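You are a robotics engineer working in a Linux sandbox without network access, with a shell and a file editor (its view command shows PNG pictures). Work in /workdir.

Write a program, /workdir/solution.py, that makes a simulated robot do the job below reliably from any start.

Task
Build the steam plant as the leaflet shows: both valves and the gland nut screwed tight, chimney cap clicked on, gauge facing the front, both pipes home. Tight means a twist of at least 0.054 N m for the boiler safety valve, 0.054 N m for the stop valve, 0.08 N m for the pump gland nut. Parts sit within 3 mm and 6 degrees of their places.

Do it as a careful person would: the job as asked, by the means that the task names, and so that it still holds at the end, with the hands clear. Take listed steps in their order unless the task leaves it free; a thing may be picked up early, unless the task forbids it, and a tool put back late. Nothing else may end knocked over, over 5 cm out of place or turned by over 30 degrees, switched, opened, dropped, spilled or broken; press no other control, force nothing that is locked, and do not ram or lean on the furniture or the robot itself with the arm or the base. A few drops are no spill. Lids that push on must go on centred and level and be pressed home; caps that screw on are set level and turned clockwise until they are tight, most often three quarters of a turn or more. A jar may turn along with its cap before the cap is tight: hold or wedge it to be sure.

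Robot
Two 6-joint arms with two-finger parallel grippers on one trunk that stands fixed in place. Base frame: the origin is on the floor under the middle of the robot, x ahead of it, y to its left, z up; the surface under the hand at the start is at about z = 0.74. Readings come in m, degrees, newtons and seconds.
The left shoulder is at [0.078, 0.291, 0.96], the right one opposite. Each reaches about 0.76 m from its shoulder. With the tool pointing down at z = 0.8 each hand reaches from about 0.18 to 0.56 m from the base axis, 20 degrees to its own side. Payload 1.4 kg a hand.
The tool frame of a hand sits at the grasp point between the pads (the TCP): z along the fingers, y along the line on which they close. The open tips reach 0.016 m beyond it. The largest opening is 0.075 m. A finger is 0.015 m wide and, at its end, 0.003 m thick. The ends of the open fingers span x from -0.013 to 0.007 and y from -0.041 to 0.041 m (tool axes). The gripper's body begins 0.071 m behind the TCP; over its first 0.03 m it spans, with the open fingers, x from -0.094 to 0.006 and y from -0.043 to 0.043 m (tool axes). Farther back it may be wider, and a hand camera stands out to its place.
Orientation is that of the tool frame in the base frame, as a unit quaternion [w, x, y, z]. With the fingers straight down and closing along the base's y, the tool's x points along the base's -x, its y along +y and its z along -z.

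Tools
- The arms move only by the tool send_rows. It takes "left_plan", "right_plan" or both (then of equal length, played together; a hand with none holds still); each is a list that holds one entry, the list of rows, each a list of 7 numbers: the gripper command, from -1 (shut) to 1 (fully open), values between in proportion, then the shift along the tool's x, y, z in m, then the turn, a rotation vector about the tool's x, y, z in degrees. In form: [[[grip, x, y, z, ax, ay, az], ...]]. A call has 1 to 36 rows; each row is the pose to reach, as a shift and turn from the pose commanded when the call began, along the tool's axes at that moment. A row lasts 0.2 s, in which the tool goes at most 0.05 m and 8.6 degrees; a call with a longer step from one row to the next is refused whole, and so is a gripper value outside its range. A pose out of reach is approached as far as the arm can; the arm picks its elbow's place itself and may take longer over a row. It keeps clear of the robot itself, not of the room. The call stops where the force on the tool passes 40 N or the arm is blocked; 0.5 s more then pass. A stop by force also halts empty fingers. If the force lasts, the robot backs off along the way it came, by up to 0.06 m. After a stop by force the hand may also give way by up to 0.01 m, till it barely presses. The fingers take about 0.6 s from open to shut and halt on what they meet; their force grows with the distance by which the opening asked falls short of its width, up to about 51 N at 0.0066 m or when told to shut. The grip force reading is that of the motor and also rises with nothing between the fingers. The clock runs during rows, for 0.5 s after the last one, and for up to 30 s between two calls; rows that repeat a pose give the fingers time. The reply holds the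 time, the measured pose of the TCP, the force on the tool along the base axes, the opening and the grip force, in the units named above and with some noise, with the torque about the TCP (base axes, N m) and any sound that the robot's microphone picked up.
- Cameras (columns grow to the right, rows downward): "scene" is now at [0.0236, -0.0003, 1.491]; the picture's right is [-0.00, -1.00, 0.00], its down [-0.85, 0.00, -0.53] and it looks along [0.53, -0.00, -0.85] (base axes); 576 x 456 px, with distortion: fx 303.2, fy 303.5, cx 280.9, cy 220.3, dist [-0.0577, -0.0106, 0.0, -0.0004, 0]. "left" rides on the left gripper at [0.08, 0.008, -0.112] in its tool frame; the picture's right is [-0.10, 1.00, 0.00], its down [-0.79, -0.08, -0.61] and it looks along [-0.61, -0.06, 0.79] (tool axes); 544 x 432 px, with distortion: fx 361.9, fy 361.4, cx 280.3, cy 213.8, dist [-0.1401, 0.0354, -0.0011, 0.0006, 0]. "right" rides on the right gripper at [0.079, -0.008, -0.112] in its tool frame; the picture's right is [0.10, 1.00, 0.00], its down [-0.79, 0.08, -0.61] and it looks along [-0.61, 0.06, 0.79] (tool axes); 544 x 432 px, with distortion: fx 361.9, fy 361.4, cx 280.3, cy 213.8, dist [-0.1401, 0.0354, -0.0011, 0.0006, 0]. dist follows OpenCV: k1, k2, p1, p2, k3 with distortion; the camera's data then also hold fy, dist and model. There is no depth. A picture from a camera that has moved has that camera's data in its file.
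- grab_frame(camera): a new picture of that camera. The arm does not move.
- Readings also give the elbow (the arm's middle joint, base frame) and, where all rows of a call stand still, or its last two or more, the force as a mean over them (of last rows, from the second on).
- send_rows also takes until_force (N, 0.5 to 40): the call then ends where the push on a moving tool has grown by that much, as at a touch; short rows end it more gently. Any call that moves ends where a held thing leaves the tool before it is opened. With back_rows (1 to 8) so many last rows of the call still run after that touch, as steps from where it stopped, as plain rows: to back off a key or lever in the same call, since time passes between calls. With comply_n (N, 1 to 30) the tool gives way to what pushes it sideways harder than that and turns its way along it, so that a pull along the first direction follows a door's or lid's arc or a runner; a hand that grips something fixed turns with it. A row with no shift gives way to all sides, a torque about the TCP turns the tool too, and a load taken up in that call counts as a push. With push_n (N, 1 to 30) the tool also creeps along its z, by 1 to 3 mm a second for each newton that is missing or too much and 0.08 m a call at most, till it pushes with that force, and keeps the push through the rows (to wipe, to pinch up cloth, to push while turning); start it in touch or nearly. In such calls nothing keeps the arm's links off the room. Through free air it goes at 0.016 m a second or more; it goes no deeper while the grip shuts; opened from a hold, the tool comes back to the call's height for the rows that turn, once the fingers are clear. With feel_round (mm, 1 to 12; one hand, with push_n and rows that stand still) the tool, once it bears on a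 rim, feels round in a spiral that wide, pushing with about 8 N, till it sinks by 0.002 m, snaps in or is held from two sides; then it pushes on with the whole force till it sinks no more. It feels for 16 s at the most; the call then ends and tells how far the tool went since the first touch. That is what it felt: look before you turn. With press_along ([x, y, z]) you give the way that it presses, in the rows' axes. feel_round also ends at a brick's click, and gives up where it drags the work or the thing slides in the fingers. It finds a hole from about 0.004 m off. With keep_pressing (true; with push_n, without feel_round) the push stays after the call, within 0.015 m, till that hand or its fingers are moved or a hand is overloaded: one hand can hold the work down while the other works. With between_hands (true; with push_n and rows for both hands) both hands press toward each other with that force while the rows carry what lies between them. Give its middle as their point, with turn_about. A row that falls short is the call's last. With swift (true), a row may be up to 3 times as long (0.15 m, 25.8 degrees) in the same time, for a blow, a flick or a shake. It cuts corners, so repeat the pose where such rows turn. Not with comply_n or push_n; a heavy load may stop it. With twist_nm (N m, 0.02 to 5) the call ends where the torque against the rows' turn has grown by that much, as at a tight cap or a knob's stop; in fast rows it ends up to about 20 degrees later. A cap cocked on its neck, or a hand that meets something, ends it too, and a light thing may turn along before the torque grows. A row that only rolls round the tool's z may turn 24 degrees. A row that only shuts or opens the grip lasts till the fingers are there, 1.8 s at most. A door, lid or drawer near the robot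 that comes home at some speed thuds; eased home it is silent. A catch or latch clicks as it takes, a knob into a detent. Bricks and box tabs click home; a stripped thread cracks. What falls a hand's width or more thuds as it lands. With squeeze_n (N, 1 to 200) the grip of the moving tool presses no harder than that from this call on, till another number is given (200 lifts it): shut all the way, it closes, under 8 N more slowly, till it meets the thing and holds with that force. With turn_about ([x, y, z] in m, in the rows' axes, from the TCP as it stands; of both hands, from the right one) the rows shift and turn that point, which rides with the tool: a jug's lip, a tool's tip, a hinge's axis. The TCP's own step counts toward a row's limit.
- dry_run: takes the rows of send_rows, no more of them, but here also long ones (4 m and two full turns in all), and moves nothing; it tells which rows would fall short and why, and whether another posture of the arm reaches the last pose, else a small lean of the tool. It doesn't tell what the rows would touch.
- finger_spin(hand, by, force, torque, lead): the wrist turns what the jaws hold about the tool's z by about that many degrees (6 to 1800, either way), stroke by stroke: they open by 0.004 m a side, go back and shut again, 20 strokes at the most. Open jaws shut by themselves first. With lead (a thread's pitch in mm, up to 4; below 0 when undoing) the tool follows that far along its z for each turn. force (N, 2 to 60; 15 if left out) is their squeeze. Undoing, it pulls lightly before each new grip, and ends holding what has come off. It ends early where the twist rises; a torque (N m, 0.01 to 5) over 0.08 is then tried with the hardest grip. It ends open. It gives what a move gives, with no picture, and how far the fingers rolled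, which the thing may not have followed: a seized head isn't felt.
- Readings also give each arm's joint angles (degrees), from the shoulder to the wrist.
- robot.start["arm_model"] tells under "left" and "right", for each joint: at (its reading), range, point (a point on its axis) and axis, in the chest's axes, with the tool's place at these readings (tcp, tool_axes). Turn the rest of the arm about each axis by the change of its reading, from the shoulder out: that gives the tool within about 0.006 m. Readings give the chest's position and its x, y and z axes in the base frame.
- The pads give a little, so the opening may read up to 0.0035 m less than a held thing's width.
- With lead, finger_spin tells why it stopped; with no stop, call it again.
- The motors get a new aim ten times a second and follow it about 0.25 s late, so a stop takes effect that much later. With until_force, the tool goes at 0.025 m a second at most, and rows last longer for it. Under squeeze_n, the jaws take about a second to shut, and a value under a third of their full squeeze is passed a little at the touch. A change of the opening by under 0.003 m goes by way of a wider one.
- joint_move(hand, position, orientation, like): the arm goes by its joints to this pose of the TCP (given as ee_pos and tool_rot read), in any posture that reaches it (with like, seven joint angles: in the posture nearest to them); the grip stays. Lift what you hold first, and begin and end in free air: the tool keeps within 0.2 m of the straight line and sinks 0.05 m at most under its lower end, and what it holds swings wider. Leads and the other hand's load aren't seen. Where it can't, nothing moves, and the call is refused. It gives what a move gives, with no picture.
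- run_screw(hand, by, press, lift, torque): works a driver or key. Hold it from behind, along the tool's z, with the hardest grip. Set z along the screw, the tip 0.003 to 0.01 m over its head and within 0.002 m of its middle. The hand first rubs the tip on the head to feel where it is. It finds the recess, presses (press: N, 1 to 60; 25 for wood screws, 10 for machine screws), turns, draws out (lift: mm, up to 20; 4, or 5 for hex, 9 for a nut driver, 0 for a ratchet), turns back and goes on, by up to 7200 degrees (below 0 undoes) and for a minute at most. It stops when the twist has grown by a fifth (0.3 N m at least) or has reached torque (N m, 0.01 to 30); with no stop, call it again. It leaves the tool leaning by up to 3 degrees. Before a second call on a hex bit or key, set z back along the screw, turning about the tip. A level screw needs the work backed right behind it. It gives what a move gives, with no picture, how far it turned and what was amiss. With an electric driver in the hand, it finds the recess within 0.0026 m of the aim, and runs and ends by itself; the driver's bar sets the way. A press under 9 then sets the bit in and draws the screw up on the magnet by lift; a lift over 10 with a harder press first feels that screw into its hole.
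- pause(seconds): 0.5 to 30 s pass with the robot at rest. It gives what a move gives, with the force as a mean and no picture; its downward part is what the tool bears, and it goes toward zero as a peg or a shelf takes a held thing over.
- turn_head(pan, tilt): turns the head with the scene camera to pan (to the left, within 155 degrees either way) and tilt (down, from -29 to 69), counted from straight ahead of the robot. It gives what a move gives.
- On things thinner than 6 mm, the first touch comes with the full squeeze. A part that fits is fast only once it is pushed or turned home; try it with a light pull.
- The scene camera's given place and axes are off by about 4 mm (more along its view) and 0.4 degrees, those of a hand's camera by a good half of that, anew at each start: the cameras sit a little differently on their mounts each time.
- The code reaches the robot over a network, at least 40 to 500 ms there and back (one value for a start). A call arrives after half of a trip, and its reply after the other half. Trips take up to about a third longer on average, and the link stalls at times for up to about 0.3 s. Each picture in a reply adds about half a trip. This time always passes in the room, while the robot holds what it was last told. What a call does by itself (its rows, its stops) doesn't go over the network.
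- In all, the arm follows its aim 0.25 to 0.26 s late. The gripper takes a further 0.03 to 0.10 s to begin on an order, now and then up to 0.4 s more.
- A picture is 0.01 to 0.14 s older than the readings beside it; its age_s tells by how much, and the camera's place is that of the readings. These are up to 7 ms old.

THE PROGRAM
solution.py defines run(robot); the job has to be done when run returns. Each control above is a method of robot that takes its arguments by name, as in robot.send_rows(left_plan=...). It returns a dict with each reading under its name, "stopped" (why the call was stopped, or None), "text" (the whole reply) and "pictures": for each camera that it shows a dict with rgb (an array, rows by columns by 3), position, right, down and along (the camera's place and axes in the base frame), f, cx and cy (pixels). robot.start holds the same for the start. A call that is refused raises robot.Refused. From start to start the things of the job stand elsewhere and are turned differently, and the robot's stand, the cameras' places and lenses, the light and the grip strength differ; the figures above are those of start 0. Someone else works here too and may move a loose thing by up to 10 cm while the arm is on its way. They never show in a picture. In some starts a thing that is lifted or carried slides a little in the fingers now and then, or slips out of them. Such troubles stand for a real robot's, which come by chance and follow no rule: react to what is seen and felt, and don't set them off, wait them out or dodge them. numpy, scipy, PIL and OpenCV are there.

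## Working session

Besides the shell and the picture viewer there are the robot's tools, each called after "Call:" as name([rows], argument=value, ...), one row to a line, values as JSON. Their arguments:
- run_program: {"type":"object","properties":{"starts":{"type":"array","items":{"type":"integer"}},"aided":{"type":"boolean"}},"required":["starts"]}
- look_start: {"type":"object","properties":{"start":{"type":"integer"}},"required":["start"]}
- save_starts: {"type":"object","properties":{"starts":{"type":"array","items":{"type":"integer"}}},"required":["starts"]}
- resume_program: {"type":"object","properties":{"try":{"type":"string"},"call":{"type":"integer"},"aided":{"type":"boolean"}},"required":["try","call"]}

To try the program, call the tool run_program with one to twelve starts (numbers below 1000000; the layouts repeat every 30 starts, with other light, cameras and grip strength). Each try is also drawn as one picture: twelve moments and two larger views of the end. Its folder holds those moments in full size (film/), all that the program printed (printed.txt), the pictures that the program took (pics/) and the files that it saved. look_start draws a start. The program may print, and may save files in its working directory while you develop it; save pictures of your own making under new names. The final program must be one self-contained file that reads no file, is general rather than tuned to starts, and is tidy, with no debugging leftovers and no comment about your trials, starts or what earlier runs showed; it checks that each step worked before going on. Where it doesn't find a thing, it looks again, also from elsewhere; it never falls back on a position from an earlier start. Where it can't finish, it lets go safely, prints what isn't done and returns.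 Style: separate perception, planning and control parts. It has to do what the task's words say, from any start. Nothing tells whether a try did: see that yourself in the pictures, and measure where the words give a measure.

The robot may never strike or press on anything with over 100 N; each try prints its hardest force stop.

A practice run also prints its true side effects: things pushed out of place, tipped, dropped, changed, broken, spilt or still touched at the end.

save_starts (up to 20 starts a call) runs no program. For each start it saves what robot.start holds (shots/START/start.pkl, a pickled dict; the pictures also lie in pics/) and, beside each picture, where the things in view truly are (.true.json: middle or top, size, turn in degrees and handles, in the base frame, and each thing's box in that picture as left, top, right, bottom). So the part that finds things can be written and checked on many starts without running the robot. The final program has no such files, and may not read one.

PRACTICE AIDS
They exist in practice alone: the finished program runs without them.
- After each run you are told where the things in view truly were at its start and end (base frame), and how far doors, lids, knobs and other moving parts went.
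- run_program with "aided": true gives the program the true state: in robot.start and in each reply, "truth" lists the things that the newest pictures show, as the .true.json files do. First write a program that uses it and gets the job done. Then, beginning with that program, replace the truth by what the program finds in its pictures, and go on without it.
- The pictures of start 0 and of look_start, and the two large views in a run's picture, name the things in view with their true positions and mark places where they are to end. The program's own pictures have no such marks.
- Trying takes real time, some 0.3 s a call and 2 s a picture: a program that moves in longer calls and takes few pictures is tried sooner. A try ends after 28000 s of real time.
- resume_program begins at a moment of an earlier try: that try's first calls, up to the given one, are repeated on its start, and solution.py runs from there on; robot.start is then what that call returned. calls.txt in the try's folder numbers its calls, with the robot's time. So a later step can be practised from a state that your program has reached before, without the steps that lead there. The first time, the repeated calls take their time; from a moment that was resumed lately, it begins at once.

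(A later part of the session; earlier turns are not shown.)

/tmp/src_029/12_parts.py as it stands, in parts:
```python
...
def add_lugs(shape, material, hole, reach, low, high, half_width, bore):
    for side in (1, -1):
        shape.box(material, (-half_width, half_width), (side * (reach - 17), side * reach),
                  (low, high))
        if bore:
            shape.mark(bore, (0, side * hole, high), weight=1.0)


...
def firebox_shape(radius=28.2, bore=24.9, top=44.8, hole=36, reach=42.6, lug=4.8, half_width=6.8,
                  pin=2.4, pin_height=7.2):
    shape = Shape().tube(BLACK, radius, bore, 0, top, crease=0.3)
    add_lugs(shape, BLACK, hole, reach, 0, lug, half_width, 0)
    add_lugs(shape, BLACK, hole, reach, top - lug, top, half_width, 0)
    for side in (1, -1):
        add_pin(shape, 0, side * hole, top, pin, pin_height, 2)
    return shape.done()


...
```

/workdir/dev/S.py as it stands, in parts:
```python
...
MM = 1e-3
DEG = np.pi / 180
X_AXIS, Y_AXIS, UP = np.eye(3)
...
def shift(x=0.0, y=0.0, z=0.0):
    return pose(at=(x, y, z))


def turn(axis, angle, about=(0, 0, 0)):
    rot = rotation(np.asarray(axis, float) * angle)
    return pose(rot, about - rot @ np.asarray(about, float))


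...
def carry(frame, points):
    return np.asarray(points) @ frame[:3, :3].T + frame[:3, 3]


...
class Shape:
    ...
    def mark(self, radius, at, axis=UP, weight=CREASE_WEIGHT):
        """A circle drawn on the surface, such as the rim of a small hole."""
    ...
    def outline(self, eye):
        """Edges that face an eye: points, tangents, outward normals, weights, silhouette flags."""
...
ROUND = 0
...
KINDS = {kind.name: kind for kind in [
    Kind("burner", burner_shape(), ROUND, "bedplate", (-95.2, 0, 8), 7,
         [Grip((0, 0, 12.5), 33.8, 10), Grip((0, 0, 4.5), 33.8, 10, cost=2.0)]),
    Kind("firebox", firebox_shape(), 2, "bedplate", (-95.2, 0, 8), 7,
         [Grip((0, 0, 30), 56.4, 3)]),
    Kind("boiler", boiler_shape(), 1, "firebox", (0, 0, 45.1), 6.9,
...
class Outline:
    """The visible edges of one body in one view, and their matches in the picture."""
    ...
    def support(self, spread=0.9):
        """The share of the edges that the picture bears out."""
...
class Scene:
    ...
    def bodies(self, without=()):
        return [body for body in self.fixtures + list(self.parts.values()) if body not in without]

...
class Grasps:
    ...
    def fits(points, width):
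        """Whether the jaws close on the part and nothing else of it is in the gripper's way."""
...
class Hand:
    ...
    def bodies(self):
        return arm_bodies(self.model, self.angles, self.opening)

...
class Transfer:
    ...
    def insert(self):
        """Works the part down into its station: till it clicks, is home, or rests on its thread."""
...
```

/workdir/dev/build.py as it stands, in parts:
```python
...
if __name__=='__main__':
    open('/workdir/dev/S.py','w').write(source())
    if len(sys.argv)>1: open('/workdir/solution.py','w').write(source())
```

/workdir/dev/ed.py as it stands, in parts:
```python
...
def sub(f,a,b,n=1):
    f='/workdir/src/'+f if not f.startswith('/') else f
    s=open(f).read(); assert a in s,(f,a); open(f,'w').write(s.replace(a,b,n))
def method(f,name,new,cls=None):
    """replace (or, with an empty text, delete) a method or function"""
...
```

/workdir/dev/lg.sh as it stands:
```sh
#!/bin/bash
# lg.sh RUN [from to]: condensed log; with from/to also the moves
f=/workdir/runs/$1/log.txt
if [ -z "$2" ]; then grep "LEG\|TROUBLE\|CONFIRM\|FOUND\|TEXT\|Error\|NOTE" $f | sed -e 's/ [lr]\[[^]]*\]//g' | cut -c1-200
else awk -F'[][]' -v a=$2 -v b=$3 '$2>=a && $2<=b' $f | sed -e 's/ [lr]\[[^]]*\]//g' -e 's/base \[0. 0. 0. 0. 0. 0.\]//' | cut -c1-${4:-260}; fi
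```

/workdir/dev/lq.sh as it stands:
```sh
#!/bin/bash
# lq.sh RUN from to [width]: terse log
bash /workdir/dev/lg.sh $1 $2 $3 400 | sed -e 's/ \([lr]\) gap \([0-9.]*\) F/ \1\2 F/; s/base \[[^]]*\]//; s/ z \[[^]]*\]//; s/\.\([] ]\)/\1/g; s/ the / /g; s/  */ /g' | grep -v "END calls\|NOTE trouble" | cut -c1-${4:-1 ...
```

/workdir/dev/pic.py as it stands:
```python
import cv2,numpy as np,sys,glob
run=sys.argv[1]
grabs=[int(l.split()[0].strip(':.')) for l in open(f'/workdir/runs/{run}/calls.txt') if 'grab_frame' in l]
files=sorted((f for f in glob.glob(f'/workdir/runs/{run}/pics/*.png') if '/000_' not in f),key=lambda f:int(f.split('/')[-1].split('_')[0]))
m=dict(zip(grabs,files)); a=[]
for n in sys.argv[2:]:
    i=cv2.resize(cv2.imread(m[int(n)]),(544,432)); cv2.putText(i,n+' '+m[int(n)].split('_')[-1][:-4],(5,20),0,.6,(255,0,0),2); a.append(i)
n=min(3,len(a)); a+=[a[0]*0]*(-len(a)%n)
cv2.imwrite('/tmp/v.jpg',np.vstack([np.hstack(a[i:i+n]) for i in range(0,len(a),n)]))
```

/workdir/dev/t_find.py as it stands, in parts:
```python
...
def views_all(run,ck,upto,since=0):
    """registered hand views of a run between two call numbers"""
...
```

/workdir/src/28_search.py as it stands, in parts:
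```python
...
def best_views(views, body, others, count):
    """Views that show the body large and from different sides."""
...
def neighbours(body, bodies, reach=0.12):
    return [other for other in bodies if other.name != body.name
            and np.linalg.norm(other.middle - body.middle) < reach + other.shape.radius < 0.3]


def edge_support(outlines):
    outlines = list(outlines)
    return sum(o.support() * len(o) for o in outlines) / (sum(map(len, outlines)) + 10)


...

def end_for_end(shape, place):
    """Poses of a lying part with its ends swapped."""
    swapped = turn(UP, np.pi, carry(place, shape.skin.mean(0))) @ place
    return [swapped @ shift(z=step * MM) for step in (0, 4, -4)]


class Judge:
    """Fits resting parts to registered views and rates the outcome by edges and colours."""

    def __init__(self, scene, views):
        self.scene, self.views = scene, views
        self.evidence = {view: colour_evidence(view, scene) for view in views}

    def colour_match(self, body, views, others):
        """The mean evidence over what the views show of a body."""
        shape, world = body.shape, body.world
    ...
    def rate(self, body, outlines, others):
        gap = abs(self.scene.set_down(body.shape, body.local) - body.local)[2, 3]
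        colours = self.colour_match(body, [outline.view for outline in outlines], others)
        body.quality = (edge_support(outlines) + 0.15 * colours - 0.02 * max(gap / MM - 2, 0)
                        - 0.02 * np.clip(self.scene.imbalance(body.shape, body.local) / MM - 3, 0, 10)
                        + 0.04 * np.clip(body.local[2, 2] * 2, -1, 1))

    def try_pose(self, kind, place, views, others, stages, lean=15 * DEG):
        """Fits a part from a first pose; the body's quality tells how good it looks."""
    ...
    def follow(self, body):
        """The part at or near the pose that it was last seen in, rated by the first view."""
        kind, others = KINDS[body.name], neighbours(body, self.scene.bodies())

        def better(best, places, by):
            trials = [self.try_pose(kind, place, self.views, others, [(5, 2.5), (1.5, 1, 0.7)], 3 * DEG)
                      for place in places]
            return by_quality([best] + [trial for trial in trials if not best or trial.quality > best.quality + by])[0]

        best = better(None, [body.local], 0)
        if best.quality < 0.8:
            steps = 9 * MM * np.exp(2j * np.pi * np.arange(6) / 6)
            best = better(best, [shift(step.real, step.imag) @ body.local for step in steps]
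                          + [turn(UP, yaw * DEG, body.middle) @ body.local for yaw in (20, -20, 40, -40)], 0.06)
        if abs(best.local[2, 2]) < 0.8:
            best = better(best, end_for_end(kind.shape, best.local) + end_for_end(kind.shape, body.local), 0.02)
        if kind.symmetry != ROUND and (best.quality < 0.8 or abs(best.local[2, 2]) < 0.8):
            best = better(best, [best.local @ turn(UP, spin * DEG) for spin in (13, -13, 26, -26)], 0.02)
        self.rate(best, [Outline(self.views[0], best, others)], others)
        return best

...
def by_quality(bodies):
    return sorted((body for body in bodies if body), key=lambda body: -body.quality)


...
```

View /tmp/v.jpg

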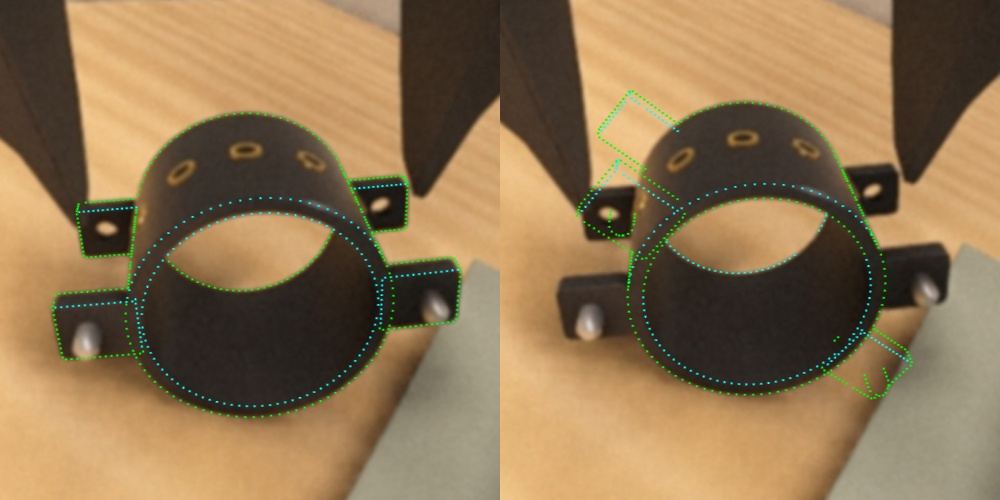

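```bash
cd /workdir; sed -n 80,194p src/12_parts.py; cat src/24_colour.py | sed -n 1,76p; cat dev/ed.py
```

```text
    shape.tube(BRONZE, bush, 4.5, shoulder, bush_top, floor=crown, at=(bush_x, 0, 0))
    shape.rod(BRONZE, boss, shoulder, boss_top, at=(stud_x, 0, 0))
    shape.rod(BRASS, stud, boss_top, stud_top, at=(stud_x, 0, 0))
    shape.tube(BRASS, cup, cup_bore, pipe_low, pipe_top, floor=pipe_low + 6, at=(pipe_x, 0, 0))
    shape.tube(BRASS, cup, cup_bore, gauge_low, gauge_top, floor=gauge_low + 6, at=(0, gauge_y, 0))
    return shape.done()


def safety_valve_shape(thread=3.5, seat=6.3, nut=7.8, nut_top=10.9, body=7.8, body_top=27.3, cap=5.4,
                       top=30.7):
    shape = Shape().turned(BRASS, [(0, 0), (thread - 0.6, 0), (thread, 0.6), (thread, seat),
                                   (nut, seat), (nut, nut_top), (body - 1.5, nut_top + 0.1),
                                   (body, nut_top + 2), (body, body_top), (cap, body_top + 1)],
                           crease=0.3)
    return shape.turned(STEEL, [(cap, body_top + 1), (cap, top - 1), (0, top)]).done()


def stop_valve_shape(body=6.6, body_top=14.6, stem=3.5, wheel=7.8, wheel_low=20.6, top=29.9):
    shape = Shape().turned(BRASS, [(0, 0), (body, 0), (body, body_top), (stem, body_top + 0.5)])
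    shape.turned(COPPER, [(stem, body_top + 0.5), (stem, wheel_low)], crease=0)
    return shape.turned(RED, [(0, wheel_low), (wheel - 1, wheel_low), (wheel, wheel_low + 1),
                              (wheel, top - 1), (wheel - 1, top), (0, top)]).done()


def add_union(shape, x, tip, seat, nut, nut_top):
    shape.turned(BRASS, [(0, 0), (tip - 1.2, 0), (tip, 2), (tip, seat), (nut, seat), (nut, nut_top),
                         (0, nut_top)], at=(x, 0, 0), crease=0.3)


def gauge_shape(tip=4, seat=10.7, nut=5.8, nut_top=18.2, stem=2.3, centre=39.4, case=14.8, bezel=15.9,
                dial=13.8, front=7, back=6.5):
    shape = Shape()
    add_union(shape, 0, tip, seat, nut, nut_top)
    shape.turned(COPPER, [(stem, nut_top), (stem, centre - case)], crease=0)
    place = dict(at=(0, 0, centre), axis=-Y_AXIS)
    shape.turned(BRASS, [(0, -back), (case, -back), (case, front - 3), (bezel, front - 2),
                         (bezel, front), (dial, front)], **place)
    return shape.turned(WHITE, [(dial, front), (0, front)], crease=0.5, **place).done()


def chimney_shape(radius=9.1, shoulder=66.4, spigot=7.3, top=74.5):
    return Shape().turned(BLACK, [(6.4, 12), (6.4, 0), (radius, 0), (radius, shoulder),
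                                  (spigot, shoulder), (spigot, top - 1.5), (spigot - 1.5, top),
                                  (0, top)], crease=0.2).done()


def cap_shape(skirt=10.5, flare=9.5, brim=13.9, brim_low=11, brim_high=11.7, crown=11.6, bore=7.7, top=15.9):
    return Shape().turned(COPPER, [(bore, 0), (skirt, 0), (skirt, flare), (brim, brim_low),
                                   (brim, brim_high), (crown, top), (bore, top), (bore, 0)]).done()


def pump_shape(half_x=26.4, half_y=11.4, base=13.3, hole=19.1, reach=25.8, lug=4.5, half_width=6.9, barrel=9.4,
               barrel_top=65.8, neck=7.8, neck_bore=5.8, top=72.4, column=6.7, column_x=20,
               column_top=61.4, column_bore=4.7):
    shape = Shape().box(BRONZE, (-half_x, half_x), (-half_y, half_y), (0, base))
    add_lugs(shape, BRONZE, hole, reach, 0, lug, half_width, 2.6)
    shape.rod(BRONZE, barrel, base, barrel_top)
    shape.tube(BRASS, neck, neck_bore, barrel_top, top, floor=barrel_top + 1)
    for side in (1, -1):
        shape.tube(BRONZE, column, column_bore, base, column_top, floor=column_top - 10,
                   at=(side * column_x, 0, 0))
    return shape.done()


def tank_shape(radius=24.8, bore=22.6, top=57.7, hole=32.1, reach=38.7, lug=4.9, half_width=6.8, column=6.7,
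               column_x=-32.9, column_low=0, column_top=61.6, column_bore=4.5, pin=3.9, pin_top=16):
    shape = Shape().tube(COPPER, radius, bore, 0, top, floor=4)
    add_lugs(shape, COPPER, hole, reach, 0, lug, half_width, 2.6)
    shape.rod(BRASS, pin, 4, pin_top)
    return shape.tube(BRASS, column, column_bore, column_low, column_top, floor=column_top - 10,
                      at=(column_x, 0, 0)).done()


def strainer_shape(radius=9, foot=6.1, head=33.9, shoulder=39.8, knob=3, neck=42.5, top=44.5):
    shape = Shape().turned(STEEL, [(5, 6), (5, 0), (radius, 0), (radius, foot)], crease=0.6)
    shape.turned(MESH, [(radius, foot), (radius, head)], crease=0)
    return shape.turned(STEEL, [(radius, head), (radius, shoulder), (knob, neck), (knob, top),
                                (0, top)], crease=0.6).done()


def nut_shape(radius=11.7, bore=6.4, top=15.8):
    return Shape().tube(BRASS, radius, bore, 0, top).done()


def lid_shape(plug=21.5, seat=7.3, radius=25.2, rim=8.5, knob=6.9, neck=15.6, top=26.6):
    return Shape().turned(BRASS, [(0, 0), (plug, 0), (plug, seat), (radius, seat), (radius, rim),
                                  (knob, neck), (knob, top - 1.5), (knob - 1.5, top),
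                                  (0, top)]).done()


def ram_shape(rod=4.8, neck=67, waist=6.9, knob=11.1, knob_low=70.3, knob_high=81, brow=7.6, brow_z=84.3,
              top=86.7):
    shape = Shape().turned(STEEL, [(0, 0), (rod, 0), (rod, neck)])
    return shape.turned(BLACK, [(0, neck), (waist, neck), (knob, knob_low), (knob, knob_high),
                                (brow, brow_z), (0, top)], crease=0).done()


def pipe_shape(half_span, top, tip=2.8, seat=9, nut=5.2, nut_top=17, radius=3, bend=11):
    shape = Shape()
    arc = [(half_span - bend + bend * np.cos(a), 0, top - radius - bend + bend * np.sin(a))
           for a in np.linspace(0, np.pi / 2, 5)]
    leg = [(half_span, 0, nut_top)] + arc
    shape.bent(COPPER, radius, leg + [(-x, y, z) for x, y, z in leg[::-1]])
    for side in (1, -1):
        add_union(shape, side * half_span, tip, seat, nut, nut_top)
    return shape.done()


def wide_pipe_shape(half_span=24.1, top=59.7, bend=11.8, radius=2.9, nut=5.9, nut_top=17.3):
    return pipe_shape(half_span, top, bend=bend, radius=radius, nut=nut, nut_top=nut_top)


def narrow_pipe_shape(half_span=17, top=47.6, bend=11.8, radius=2.9, nut=5.8, nut_top=17.3):
    return pipe_shape(half_span, top, bend=bend, radius=radius, nut=nut, nut_top=nut_top)


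# =============================================================================
# Perception: what the colours of a picture speak for
# =============================================================================

# Brightness, redness and yellowness as logarithms, taken against the board's colour:
# for each material their means, spreads and correlations.
TONES = {
    BRASS: ((-0.26, 0.20, 0.47), (0.24, 0.06, 0.15), (-0.5, -0.5, 0.7)),
    COPPER: ((-0.37, 0.39, 0.26), (0.26, 0.14, 0.11), (-0.6, -0.6, 0.8)),
    BRONZE: ((-0.58, 0.36, 0.37), (0.19, 0.09, 0.10), (-0.6, -0.6, 0.85)),
    LAGGING: ((-0.96, 0.50, 0.34), (0.18, 0.08, 0.10), (-0.3, 0.2, 0.1)),
    BLACK: ((-1.20, 0.07, 0.00), (0.26, 0.06, 0.08), (0.0, 0.1, 0.7)),
    STEEL: ((0.04, 0.09, -0.02), (0.26, 0.07, 0.08), (-0.5, -0.5, 0.5)),
    MESH: ((-0.50, 0.08, 0.01), (0.15, 0.06, 0.06), (-0.2, -0.2, 0.8)),
    WHITE: ((0.22, 0.08, 0.01), (0.14, 0.03, 0.06), (0.0, 0.0, 0.7)),
    RED: ((-0.59, 0.88, 0.07), (0.17, 0.23, 0.06), (-0.6, -0.5, -0.1)),
    ENAMEL: ((-0.67, 0.82, 0.00), (0.11, 0.15, 0.03), (-0.2, -0.3, 0.0)),
    MAT: ((-0.03, 0.00, 0.00), (0.12, 0.03, 0.03), (-0.6, -0.7, 0.8)),
    TABLE: ((0.08, 0.17, 0.18), (0.11, 0.03, 0.03), (-0.5, -0.4, 0.7)),
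}
SURROUNDINGS = ((-0.02, 0, 0), (0.09, 0.02, 0.02), (-0.3, -0.3, 0.4))
TONE_AXES = np.float32([[1 / 3, 1 / 3, 1 / 3], [1, -1, 0], [0, 1, -1]]).T
PART_MATERIALS = range(RED + 1)
ODDS_SCALE = 50
USUAL_MAT = (145.0, 148.0, 128.0)


def tones(colours):
    return np.log(np.float32(colours) + 10) @ TONE_AXES


def likelihood(tone, mean, spread, links):
    """A heavy-tailed density of tones."""
    ab, ac, bc = links
    root = np.linalg.cholesky(np.array([[1, ab, ac], [ab, 1, bc], [ac, bc, 1]]) * np.outer(spread, spread))
    white = (tone - np.float32(mean)) @ np.float32(np.linalg.inv(root).T)
    return (1 + dot(white, white) / 5) ** -4 / np.float32(np.diag(root).prod())


def cover(mask, view, body):
    """Blanks a body's convex outline in a mask."""
    points = carry(inverse(view.world) @ body.world, body.shape.skin)
    points = points[points[:, 2] > 0.02]
    if len(points) > 2:
        outline = cv2.convexHull(np.int32(view.pixels(points).clip(-3000, 3000)))
        cv2.fillConvexPoly(mask, outline, 0)
        cv2.polylines(mask, [outline], True, 0, 5)


def colour_evidence(view, scene):
    """For each pixel and material, the log odds that a part of that material shows there."""
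    mat = scene.mat_tone(view)
    tone = tones(view.image) - mat
    window = 2 * int(0.07 * view.focal[0] / (view.world[2, 3] - TABLE_HEIGHT)) + 1
    around = tones(cv2.medianBlur(view.image, min(window, 151))) - mat
    ground = likelihood(tone - around, *SURROUNDINGS) + 0.3 * sum(
        likelihood(tone, *TONES[material]) for material in (MAT, TABLE))
    plate, paper = np.ones((2,) + tone.shape[:2], np.uint8)
    cover(plate, view, scene.bedplate)
    cover(paper, view, scene.leaflet)
    ground += likelihood(tone, *TONES[ENAMEL]) * (1 - plate)
    odds = np.stack([likelihood(tone, *TONES[material]) for material in PART_MATERIALS], -1)
    any_part = odds.mean(-1, keepdims=True) + 0.05
    odds = (odds + 0.08 * any_part) / (0.25 * ground[..., None] + 0.4 * any_part)
    for grey in STEEL, MESH, WHITE:
        odds[paper == 0, grey] = odds[paper == 0, grey].clip(max=0.4)
    return np.int8(np.log(odds).clip(-2, 2) * ODDS_SCALE)


def open_pixels(view, bodies):
    """The mask of pixels that neither the robot nor one of the bodies takes up."""
    mask = np.ones(view.size[::-1], np.uint8)
    for body in view.screens + bodies:
        cover(mask, view, body)
    return mask
import re
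def sub(f,a,b,n=1):
    f='/workdir/src/'+f if not f.startswith('/') else f
    s=open(f).read(); assert a in s,(f,a); open(f,'w').write(s.replace(a,b,n))
def method(f,name,new,cls=None):
    """replace (or, with an empty text, delete) a method or function"""
    f='/workdir/src/'+f; s=open(f).read(); k=s.index('class '+cls) if cls else 0
    m=re.compile(r'^( *)def %s\('%name,re.M).search(s,k); ind=len(m.group(1)); i=m.start()
    if s[:i].rstrip('\n').split('\n')[-1].strip().startswith('@'): i=s.rindex('\n',0,i-1)+1
    e=re.compile(r'\n\n+(?= {0,%d}\S)'%ind).search(s,m.end()); j=e.start() if e else len(s.rstrip('\n'))
    new=new.strip('\n')
    s=s[:i]+new+s[j:] if new else s[:i].rstrip('\n')+s[j:]
    open(f,'w').write(s)
```

```bash
cd /workdir; cat > /tmp/e.py <<'E'
import sys; sys.path.insert(0,'/workdir/dev')
from ed import *
method('28_search.py','end_for_end','''
def end_for_end(kind, place):
    """Poses of a lying part with its ends swapped."""
    centre = kind.shape.skin.mean(0)
    if kind.symmetry == ROUND:
        return [turn(UP, np.pi, carry(place, centre)) @ place @ shift(z=step * MM) for step in (0, 4, -4)]
    return [place @ turn(axis, np.pi, centre) @ shift(z=step * MM)
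            for axis in (X_AXIS, Y_AXIS)[:2 // kind.symmetry] for step in (0, 4, -4)]
''')
sub('28_search.py','end_for_end(kind.shape, best.local) + end_for_end(kind.shape, body.local)','end_for_end(kind, best.local) + end_for_end(kind, body.local)')
sub('28_search.py','end_for_end(kind.shape, best.local)','end_for_end(kind, best.local)')
sub('12_parts.py','''            shape.mark(bore, (0, side * hole, high), weight=1.0)''','''            shape.mark(bore, (0, side * hole, high), weight=1.0).mark(bore, (0, side * hole, low), -UP, 1.0)''')
sub('12_parts.py','''add_lugs(shape, BLACK, hole, reach, 0, lug, half_width, 0)''','''add_lugs(shape, BLACK, hole, reach, 0, lug, half_width, 2.6)''')
E
python3 /tmp/e.py; python3 dev/build.py; cat > /tmp/a.py <<'E'
from t_find import *
from viz import *
K=KINDS['firebox']
for ck,a,z,n in (159,160,162,1),(159,163,164,1),(159,160,165,2),(182,183,185,1),(182,186,187,1),(204,205,206,1),(204,207,208,1),(159,85,158,4):
    B,vs=views_all('030_start112',ck,z,a)
    sc=B.scene; b=sc.parts['firebox']
    J=Judge(sc,vs); others=neighbours(b,sc.bodies())
    for v in vs: v.screens=[]
    vs=best_views([v for v in vs],b,others,n); print(ck,a,z,len(vs))
    for name,place in [('same',b.local)]+[('flip',p) for p in end_for_end(K,b.local)[:1]]:
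        t=J.try_pose(K,place,vs,others,[(5,2.5),(1.5,1,.7)],3*DEG)
        outs=[Outline(v,t,others) for v in vs]
        print('  ',name,round(t.quality,3),t.middle*1e3,'col',round(J.colour_match(t,vs,others),3),[ (len(o),round(o.support(),3)) for o in outs], round(sum((o.support()-.4)*(o.weight**2).sum() for o in outs),1))
E
dev/py /tmp/a.py
```

```text
159 160 162 1
   same 1.012 [566.54 482.06 768.49] col 1.581 [(515, 0.791)] 138.8
   flip 0.987 [560.35 478.04 768.66] col 1.376 [(544, 0.797)] 157.1
159 163 164 1
   same 0.966 [566.17 482.02 768.57] col 1.585 [(560, 0.741)] 134.0
   flip 0.913 [560.08 477.99 768.67] col 1.254 [(590, 0.733)] 141.7
159 160 165 2
   same 0.987 [566.34 482.04 768.54] col 1.573 [(562, 0.732), (520, 0.785)] 268.0
   flip 0.95 [560.28 478.03 768.62] col 1.299 [(588, 0.734), (543, 0.791)] 296.2
182 183 185 1
   same 1.026 [ 441.62 -219.93  776.98] col 1.666 [(533, 0.784)] 137.9
   flip 1.021 [ 434.57 -218.66  776.96] col 1.537 [(551, 0.802)] 160.7
182 186 187 1
   same 0.827 [ 441.29 -220.05  777.26] col 0.613 [(539, 0.748)] 132.4
   flip 0.83 [ 434.18 -218.76  777.3 ] col 0.717 [(560, 0.739)] 137.0
204 205 206 1
   same 0.91 [ 448.31 -224.94  777.46] col 1.385 [(437, 0.717)] 105.1
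   flip 0.985 [ 445.74 -218.22  777.55] col 1.399 [(437, 0.793)] 116.5
204 207 208 1
   same 0.682 [ 448.18 -225.47  777.45] col 0.012 [(454, 0.688)] 97.7
   flip 0.741 [ 445.61 -218.73  777.49] col -0.017 [(469, 0.763)] 115.3
159 85 158 4
   same 0.772 [566.88 481.53 767.85] col 1.367 [(468, 0.66), (336, 0.143), (402, 0.73), (308, 0.667)] 168.9
   flip 0.762 [561.04 477.46 767.86] col 1.304 [(471, 0.645), (334, 0.127), (407, 0.777), (301, 0.645)] 184.4
```

```bash
cd /workdir; cat > /tmp/e.py <<'E'
import sys; sys.path.insert(0,'/workdir/dev')
from ed import *
sub('28_search.py','''class Judge:
''','''def right_way_round(best, swapped):
    """The better of a lying part's fits; if the ends differ only by small things, the one that explains more edges."""
    rival = by_quality(swapped)[0]
    if KINDS[best.name].symmetry != ROUND and abs(rival.quality - best.quality) < 0.07:
        return rival if rival.explained > best.explained else best
    return rival if rival.quality > best.quality + 0.01 else best


class Judge:
''')
sub('28_search.py','''        body.quality = (edge_support(outlines) + 0.15''','''        body.explained = sum((outline.support() - 0.4) * outline.weight @ outline.weight for outline in outlines)
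        body.quality = (edge_support(outlines) + 0.15''')
sub('28_search.py','''        def better(best, places, by):
            trials = [self.try_pose(kind, place, self.views, others, [(5, 2.5), (1.5, 1, 0.7)], 3 * DEG)
                      for place in places]
            return by_quality([best] + [trial for trial in trials if not best or trial.quality > best.quality + by])[0]

        best = better(None, [body.local], 0)
''','''        def fits(places):
            return by_quality(self.try_pose(kind, place, self.views, others, [(5, 2.5), (1.5, 1, 0.7)], 3 * DEG)
                              for place in places)

        def better(best, places, by):
            rival = fits(places)[0]
            return rival if rival.quality > best.quality + by else best

        best = fits([body.local])[0]
''')
sub('28_search.py','''best = better(best, end_for_end(kind, best.local) + end_for_end(kind, body.local), 0.02)''','''best = right_way_round(best, fits(end_for_end(kind, best.local) + end_for_end(kind, body.local)))''')
sub('28_search.py','''best = by_quality([best] + fine(end_for_end(kind, best.local)))[0]''','''best = right_way_round(best, fine(end_for_end(kind, best.local)))''')
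E
python3 /tmp/e.py; bash dev/lq.sh 030_start118 385 605 200 | grep -v "^\[[0-9]*\] [0-9]* [lr]\(0.0\|74.7\|75.0\) F" | cut -c1-200 | head -90
```

```text
[385] 1 l27.8 F[0 0 0] off[0.5 -2 -0.3] rot[-0.6 -0.1 -17] 
[386] 6 l27.8 F[0 -0 -1] off[0.8 0.5 1] rot[-0.4 -0.1 18.3] 
[387] 2 l27.8 F[0 -1 0] off[0.1 -1.3 0.1] rot[-0.3 -0.1 18.4] 
[388] 1 l14.9 F[-0 -0 0] off[-0.5 -1.3 -1.1] rot[-0.5 0.1 18.4] 
[389] 5 l14.6 F[-3 -0 -0] off[4.7 -2.5 0.1] rot[-0.1 -1.1 -17.2] 
[389] stroke 37 gap 0.00 torque [0.01 -0.02 0.17] lag [0.11 -0.06 0.09 1 -0.01 -1.21] 
[390] 2 l14.6 F[-2 0 0] off[5.1 -1.8 -0] rot[-0.2 -1.1 -17] 
[392] measure stop valve q 0.73 in hand [5.4 -0.1 -1.8] [0.7 -0.3 -0.2] [0.64, 0.83] l14.6 F[-2 0 0] off[0 -0.2 0.5] rot[-0.8 -1.3 -16.8] TRUE [0.469, 0.246, 0.908] yaw -31.0 tilt 0
[393] 2 l14.6 F[2 -1 0] off[0 -0.1 0.7] rot[-0.8 -1.4 -16.9] 
[394] 1 l27.7 F[0 -0 -0] tcp-part[3.9 -1.5 -2.4] 
[395] 3 l27.7 F[-0 -0 0] tcp-part[-2.1 -0.6 27.4] 
[396] 3 l27.7 F[-2 1 -1] tcp-part[-11.9 2.6 80.3] 
[398] CONFIRM stop valve True q 0.74 base q [0.68, 0.84] [0.5 -0.2 0.1 -0 -1.4 0] TRUE [0.469, 0.246, 0.908] yaw -31.0 tilt 0
[398] === LEG gauge left final pick 16@30 put 10@-1 width 31 
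[400] 6 l42.7 F[2 -0 -0] tcp-part[-19.6 -12.9 86.4] 
[401] sight gauge q 0.93 moved [-0.1 0.5 0]
[402] 4 l42.7 F[1 -2 -0] tcp-part[-7.8 -4 27.2] 
[403] sight gauge q 0.93 moved [-0.3 -0.5 -0.3]
[404] 2 l42.7 F[0 -1 -0] tcp-part[-5.3 -1.8 17.7] 
[405] 2 l42.7 F[-1 -0 1] tcp-part[-2.1 0.2 5.5] 
[406] 2 l42.7 F[-1 -0 1] tcp-part[-1.1 0.5 -2] 
[407] 2 l42.7 F[1 -0 0] tcp-part[0.3 -0.4 0] 
[408] 1 l30.1 F[-1 0 -0] tcp-part[0.7 -0.5 0.4] 
[409] TROUBLE in send gauge has left jaws 
[409] TROUBLE gauge has left jaws TRUE [0.325, 0.235, 0.769] yaw -83.0 tilt 90 
[410] TEXT ['stopped in row 2 (left hand): held thing left tool; commanded pose is now measured one'] 
[410] NOTE reset send [-0 -0 -0 0 0 0] 
[411] TROUBLE in send left arm fell short: stopped in row 2 (left hand): held thing left tool; commanded pose is now measured one 
[412] 1 l43.1 F[-0 0 -0] tcp-part[0.3 -0.4 -0.1] 
[413] 3 l43.1 F[-0 0 -1] tcp-part[-6.4 -5.4 29.3] 
[414] 3 l43.1 F[-1 1 -1] tcp-part[-19.4 -13.5 87.1] 
[462] FOUND gauge [473.73 285 784.63] q 0.69 TRUE [0.325, 0.235, 0.769] yaw -83.0 tilt 90 
[497] NOTE found {'strainer': np.float64(0.74), 'gauge': np.float64(0.44)} missing [] 
[501] CONFIRM firebox True q 0.84 base q [0.86, 0.88] [0 -0.2 -0.1 -0.1 -0.3 -0.3] TRUE [0.47, 0.265, 0.783] yaw -91.0 tilt 0
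[501] CONFIRM boiler True q 0.81 base q [0.8, 0.85] [0.1 -0.4 0.3 -0.1 -0.1 -1.1] TRUE [0.469, 0.257, 0.852] yaw -91.0 tilt 0 
[501] CONFIRM safety valve True q 0.75 base q [0.67, 0.78] [-0.6 0.1 -0.2 -0.8 1 -0] TRUE [0.47, 0.285, 0.909] yaw 172.0 tilt 0 
[501] CONFIRM stop valve True q 0.72 base q [0.67, 0.78] [0.1 -0.4 0.4 0 -0.4 0] TRUE [0.469, 0.246, 0.908] yaw -31.0 tilt 0 
[501] NOTE review [] 
[544] TROUBLE in find_again gauge is nowhere to be seen 
[579] FOUND gauge [327.12 233.75 760.5] q 0.57 TRUE [0.325, 0.235, 0.769] yaw -83.0 tilt 90 
[579] === LEG gauge left final pick 14@77 put 80@-3 width 31 
[580] 10 l42.7 F[-3 1 1] tcp-part[-5.1 -20.7 86.3] 
[581] sight gauge q 0.90 moved [4 3.2 -3.3]
[581] TROUBLE gauge lies otherwise than planned TRUE [0.325, 0.235, 0.769] yaw -83.0 tilt 90 
[581] === LEG gauge left final pick 13@125 put 76@14 width 31 
[582] 10 l42.7 F[-1 1 1] tcp-part[11.1 -14.9 87.4] 
[583] sight gauge q 0.81 moved [-5.1 -4.4 10.1]
[583] TROUBLE gauge lies otherwise than planned TRUE [0.325, 0.235, 0.769] yaw -83.0 tilt 90 
[583] === LEG gauge left final pick 9@124 put 81@5 width 31 
[584] 3 l42.7 F[2 -0 0] tcp-part[8.6 -11.7 88.7] 
[585] sight gauge q 0.82 moved [1.7 -0.1 -10.1]
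[585] TROUBLE gauge lies otherwise than planned TRUE [0.325, 0.235, 0.769] yaw -83.0 tilt 90 
[585] === LEG gauge left final pick 8@111 put 81@5 width 31 
[586] 2 l42.7 F[-0 0 -0] tcp-part[4.3 -11.3 89.4] 
[587] sight gauge q 0.82 moved [-1.1 0.5 8.9]
[587] TROUBLE gauge lies otherwise than planned TRUE [0.325, 0.235, 0.769] yaw -83.0 tilt 90 
[587] === LEG gauge left final pick 8@96 put 81@5 width 31 
[588] 2 l42.7 F[0 -1 0] tcp-part[2.6 -12.5 89.5] 
[589] sight gauge q 0.74 moved [1.1 0.1 -7]
[589] TROUBLE gauge lies otherwise than planned TRUE [0.325, 0.235, 0.769] yaw -83.0 tilt 90 
[589] === LEG gauge left final pick 5@-131 put 76@-15 width 31 
[590] 12 l42.7 F[1 -1 -0] tcp-part[5.8 6.3 89.7] 
[591] sight gauge q 0.79 moved [-0.5 0.2 5.7]
[591] TROUBLE gauge lies otherwise than planned TRUE [0.325, 0.235, 0.769] yaw -83.0 tilt 90 
[591] === LEG gauge left final pick 8@72 put 81@5 width 31 
[592] 12 l42.7 F[-1 0 0] tcp-part[-3.3 -12.3 89.9] 
[593] sight gauge q 0.77 moved [0.8 -0.6 -6.5]
[594] 4 l42.7 F[-1 -1 1] tcp-part[-2.2 -2.6 29.6] 
[595] sight gauge q 0.84 moved [1.6 -1.7 1]
[595] TROUBLE gauge lies otherwise than planned TRUE [0.325, 0.235, 0.769] yaw -83.0 tilt 90 
[595] === LEG gauge left final pick 17@125 put 81@5 width 31 
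[596] 4 l42.7 F[-3 0 -1] tcp-part[14.4 -20.6 86.2] 
[597] sight gauge q 0.79 moved [-3.2 0.4 -0.5]
[597] TROUBLE gauge lies otherwise than planned TRUE [0.325, 0.235, 0.769] yaw -83.0 tilt 90 
[597] === LEG gauge left final pick 7@150 put 83@7 width 31 
[598] 4 l42.7 F[3 -1 -0] tcp-part[10 -5 89.8] 
[599] sight gauge q 0.77 moved [0.1 -0.6 0.2]
[599] TROUBLE gauge lies otherwise than planned TRUE [0.325, 0.235, 0.769] yaw -83.0 tilt 90 
[599] === LEG gauge left final pick 6@-132 put 83@7 width 31 
[600] 3 l42.7 F[2 -0 0] tcp-part[6.6 7.1 89.9] 
[601] sight gauge q 0.87 moved [0.7 -2.7 -2.5]
[601] TROUBLE gauge lies otherwise than planned TRUE [0.325, 0.235, 0.769] yaw -83.0 tilt 90 
[601] === LEG gauge left [0.31 0.36 0.76] pick 9@78 put 0@80 width 31 
[602] 12 l42.7 F[-1 0 0] tcp-part[-2.9 -13.8 89.1] 
[603] sight gauge q 0.88 moved [2.1 9.3 -0.3]
[603] TROUBLE gauge lies otherwise than planned TRUE [0.325, 0.235, 0.769] yaw -83.0 tilt 90 
[604] 10 l42.7 F[2 1 1] tcp-part[-118.4 261.8 252.2] 
[605] NOTE failed ['gauge', 'chimney', 'cap', 'tank', 'pump', 'strainer', 'gland nut', 'lid', 'ram', 'wide pipe', 'narrow pipe'] calls 605 pics 194 sim 1136s real 1416s waiting 880s cpu 291s 
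```

```bash
cd /workdir; python3 dev/pic.py 030_start118 581 583 585 591 595 603
```

```text
(no output)
```

View /tmp/v.jpg

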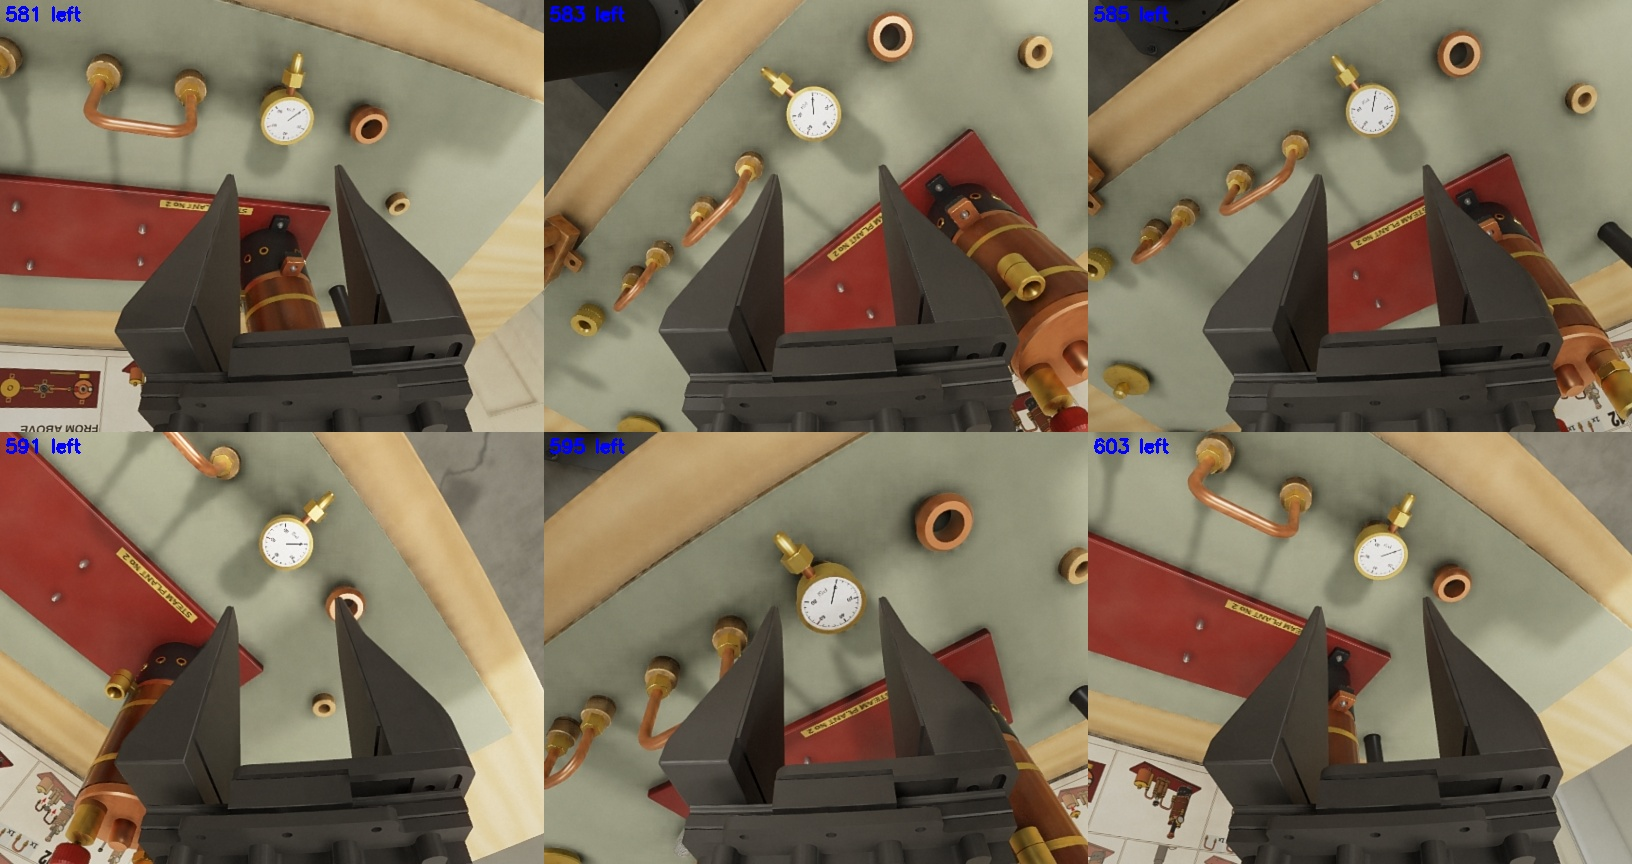

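```bash
cd /workdir; grep -n "set_down\|imbalance\|holder_of\|holder_under\|loosen_on_floor" src/*.py | grep -v "def "; cat src/00_geometry.py | sed -n 1,129p | grep -n "^def \|^[A-Z_, ]* = \|^import\|^from"; bash dev/lg.sh 030_start131 | sed -n '/INJECT cap/,$p' | cut -c1-170; ls runs/030_start131/m | grep ck | tr '\n' ' '; ls runs/030_start118/m | grep ck | tr '\n' ' '
```

```text
src/26_scene.py:189:        return self.holder_under(points[points[:, 2].argmin()])
src/26_scene.py:195:        holder = self.holder_of(body.shape, body.world)
src/26_scene.py:202:        if self.holder_under(lowest):
src/26_scene.py:211:        if self.holder_under(points[lowest]):
src/28_search.py:40:    is_held = body.local[2, 2] > 0.8 and scene.holder_of(body.shape, body.local)
src/28_search.py:44:    body.local = scene.set_down(body.shape, body.local)
src/28_search.py:93:        gap = abs(self.scene.set_down(body.shape, body.local) - body.local)[2, 3]
src/28_search.py:97:                        - 0.02 * np.clip(self.scene.imbalance(body.shape, body.local) / MM - 3, 0, 10)
src/28_search.py:104:            loosen_on_floor(self.scene, body, lean)
src/34_route.py:265:        stations = [Station(self.scene.set_down(body.shape, shift(*spot) @ turn(UP, yaw) @ centred), cost=cost)
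7:import contextlib
8:import copy
9:import itertools
10:from dataclasses import dataclass, field
12:import cv2
13:import numpy as np
14:from scipy.spatial import ConvexHull, cKDTree
15:from scipy.spatial.transform import Rotation
23:MM = 1e-3
24:DEG = np.pi / 180
25:X_AXIS, Y_AXIS, UP = np.eye(3)
28:def unit(v):
33:def cross(a, b):
40:def dot(a, b):
44:def rotation(vector):
48:def rotation_vector(matrix):
52:def pose(rot=None, at=(0, 0, 0)):
60:def shift(x=0.0, y=0.0, z=0.0):
64:def turn(axis, angle, about=(0, 0, 0)):
69:def inverse(frame):
74:def carry(frame, points):
78:def twist_to_pose(twist):
82:def twist_between(a, b):
88:def blend(a, b, share):
92:def angle_between(a, b):
96:def align(a, b):
104:def spun_like(place, other):
110:def basis(z):
117:def heading(vector):
121:def wrap(angle):
125:def tool_rotation(yaw, pitch, roll=0.0):
[559] NOTE INJECT cap [0.58 0.12 1.03] 
[560] TEXT ['heard: thud'] 
[561] TROUBLE in send the cap has left the jaws 
[561] TROUBLE the cap has left the jaws TRUE [0.597, 0.125, 0.904] yaw -94.0 tilt 89 z [0.885, 0.923] 
[565] NOTE trouble: the cap has left the jaws 
[611] FOUND cap [411.42 -240.09 752.24] q 0.68 TRUE [0.597, 0.125, 0.904] yaw -94.0 tilt 89 z [0.885, 0.923] 
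[645] NOTE found {'cap': np.float64(0.68)} missing [] 
[645] NOTE trouble: there is no way to take the cap to its seat 
[688] TROUBLE in find_again the cap is nowhere to be seen 
[688] NOTE trouble: the cap is nowhere to be seen 
[723] FOUND cap [416.07 -242.89 751.36] q 0.79 TRUE [0.597, 0.125, 0.904] yaw -94.0 tilt 89 z [0.885, 0.923] 
[723] NOTE trouble: there is no way to take the cap to its seat 
[723] NOTE trouble: the cap could not be fitted 
[725] NOTE failed ['cap', 'tank', 'pump', 'strainer', 'gland nut', 'lid', 'ram', 'wide pipe', 'narrow pipe'] calls 725 pics 181 sim 1132s real 1337s waiting 1007s cpu 153
ck103.pkl ck128.pkl ck160.pkl ck283.pkl ck38.pkl ck422.pkl ck486.pkl ck520.pkl ck548.pkl ck66.pkl ck725.pkl ck126.pkl ck140.pkl ck154.pkl ck163.pkl ck190.pkl ck218.pkl ck247.pkl ck321.pkl ck38.pkl ck398.pkl ck53.pkl ck579.pkl ck581.pkl ck583.pkl ck585.pkl ck587.pkl ck589.pkl ck591.pkl ck595.pkl ck597.pkl ck599.pkl ck601.pkl ck605.pkl ck65.pkl 
```

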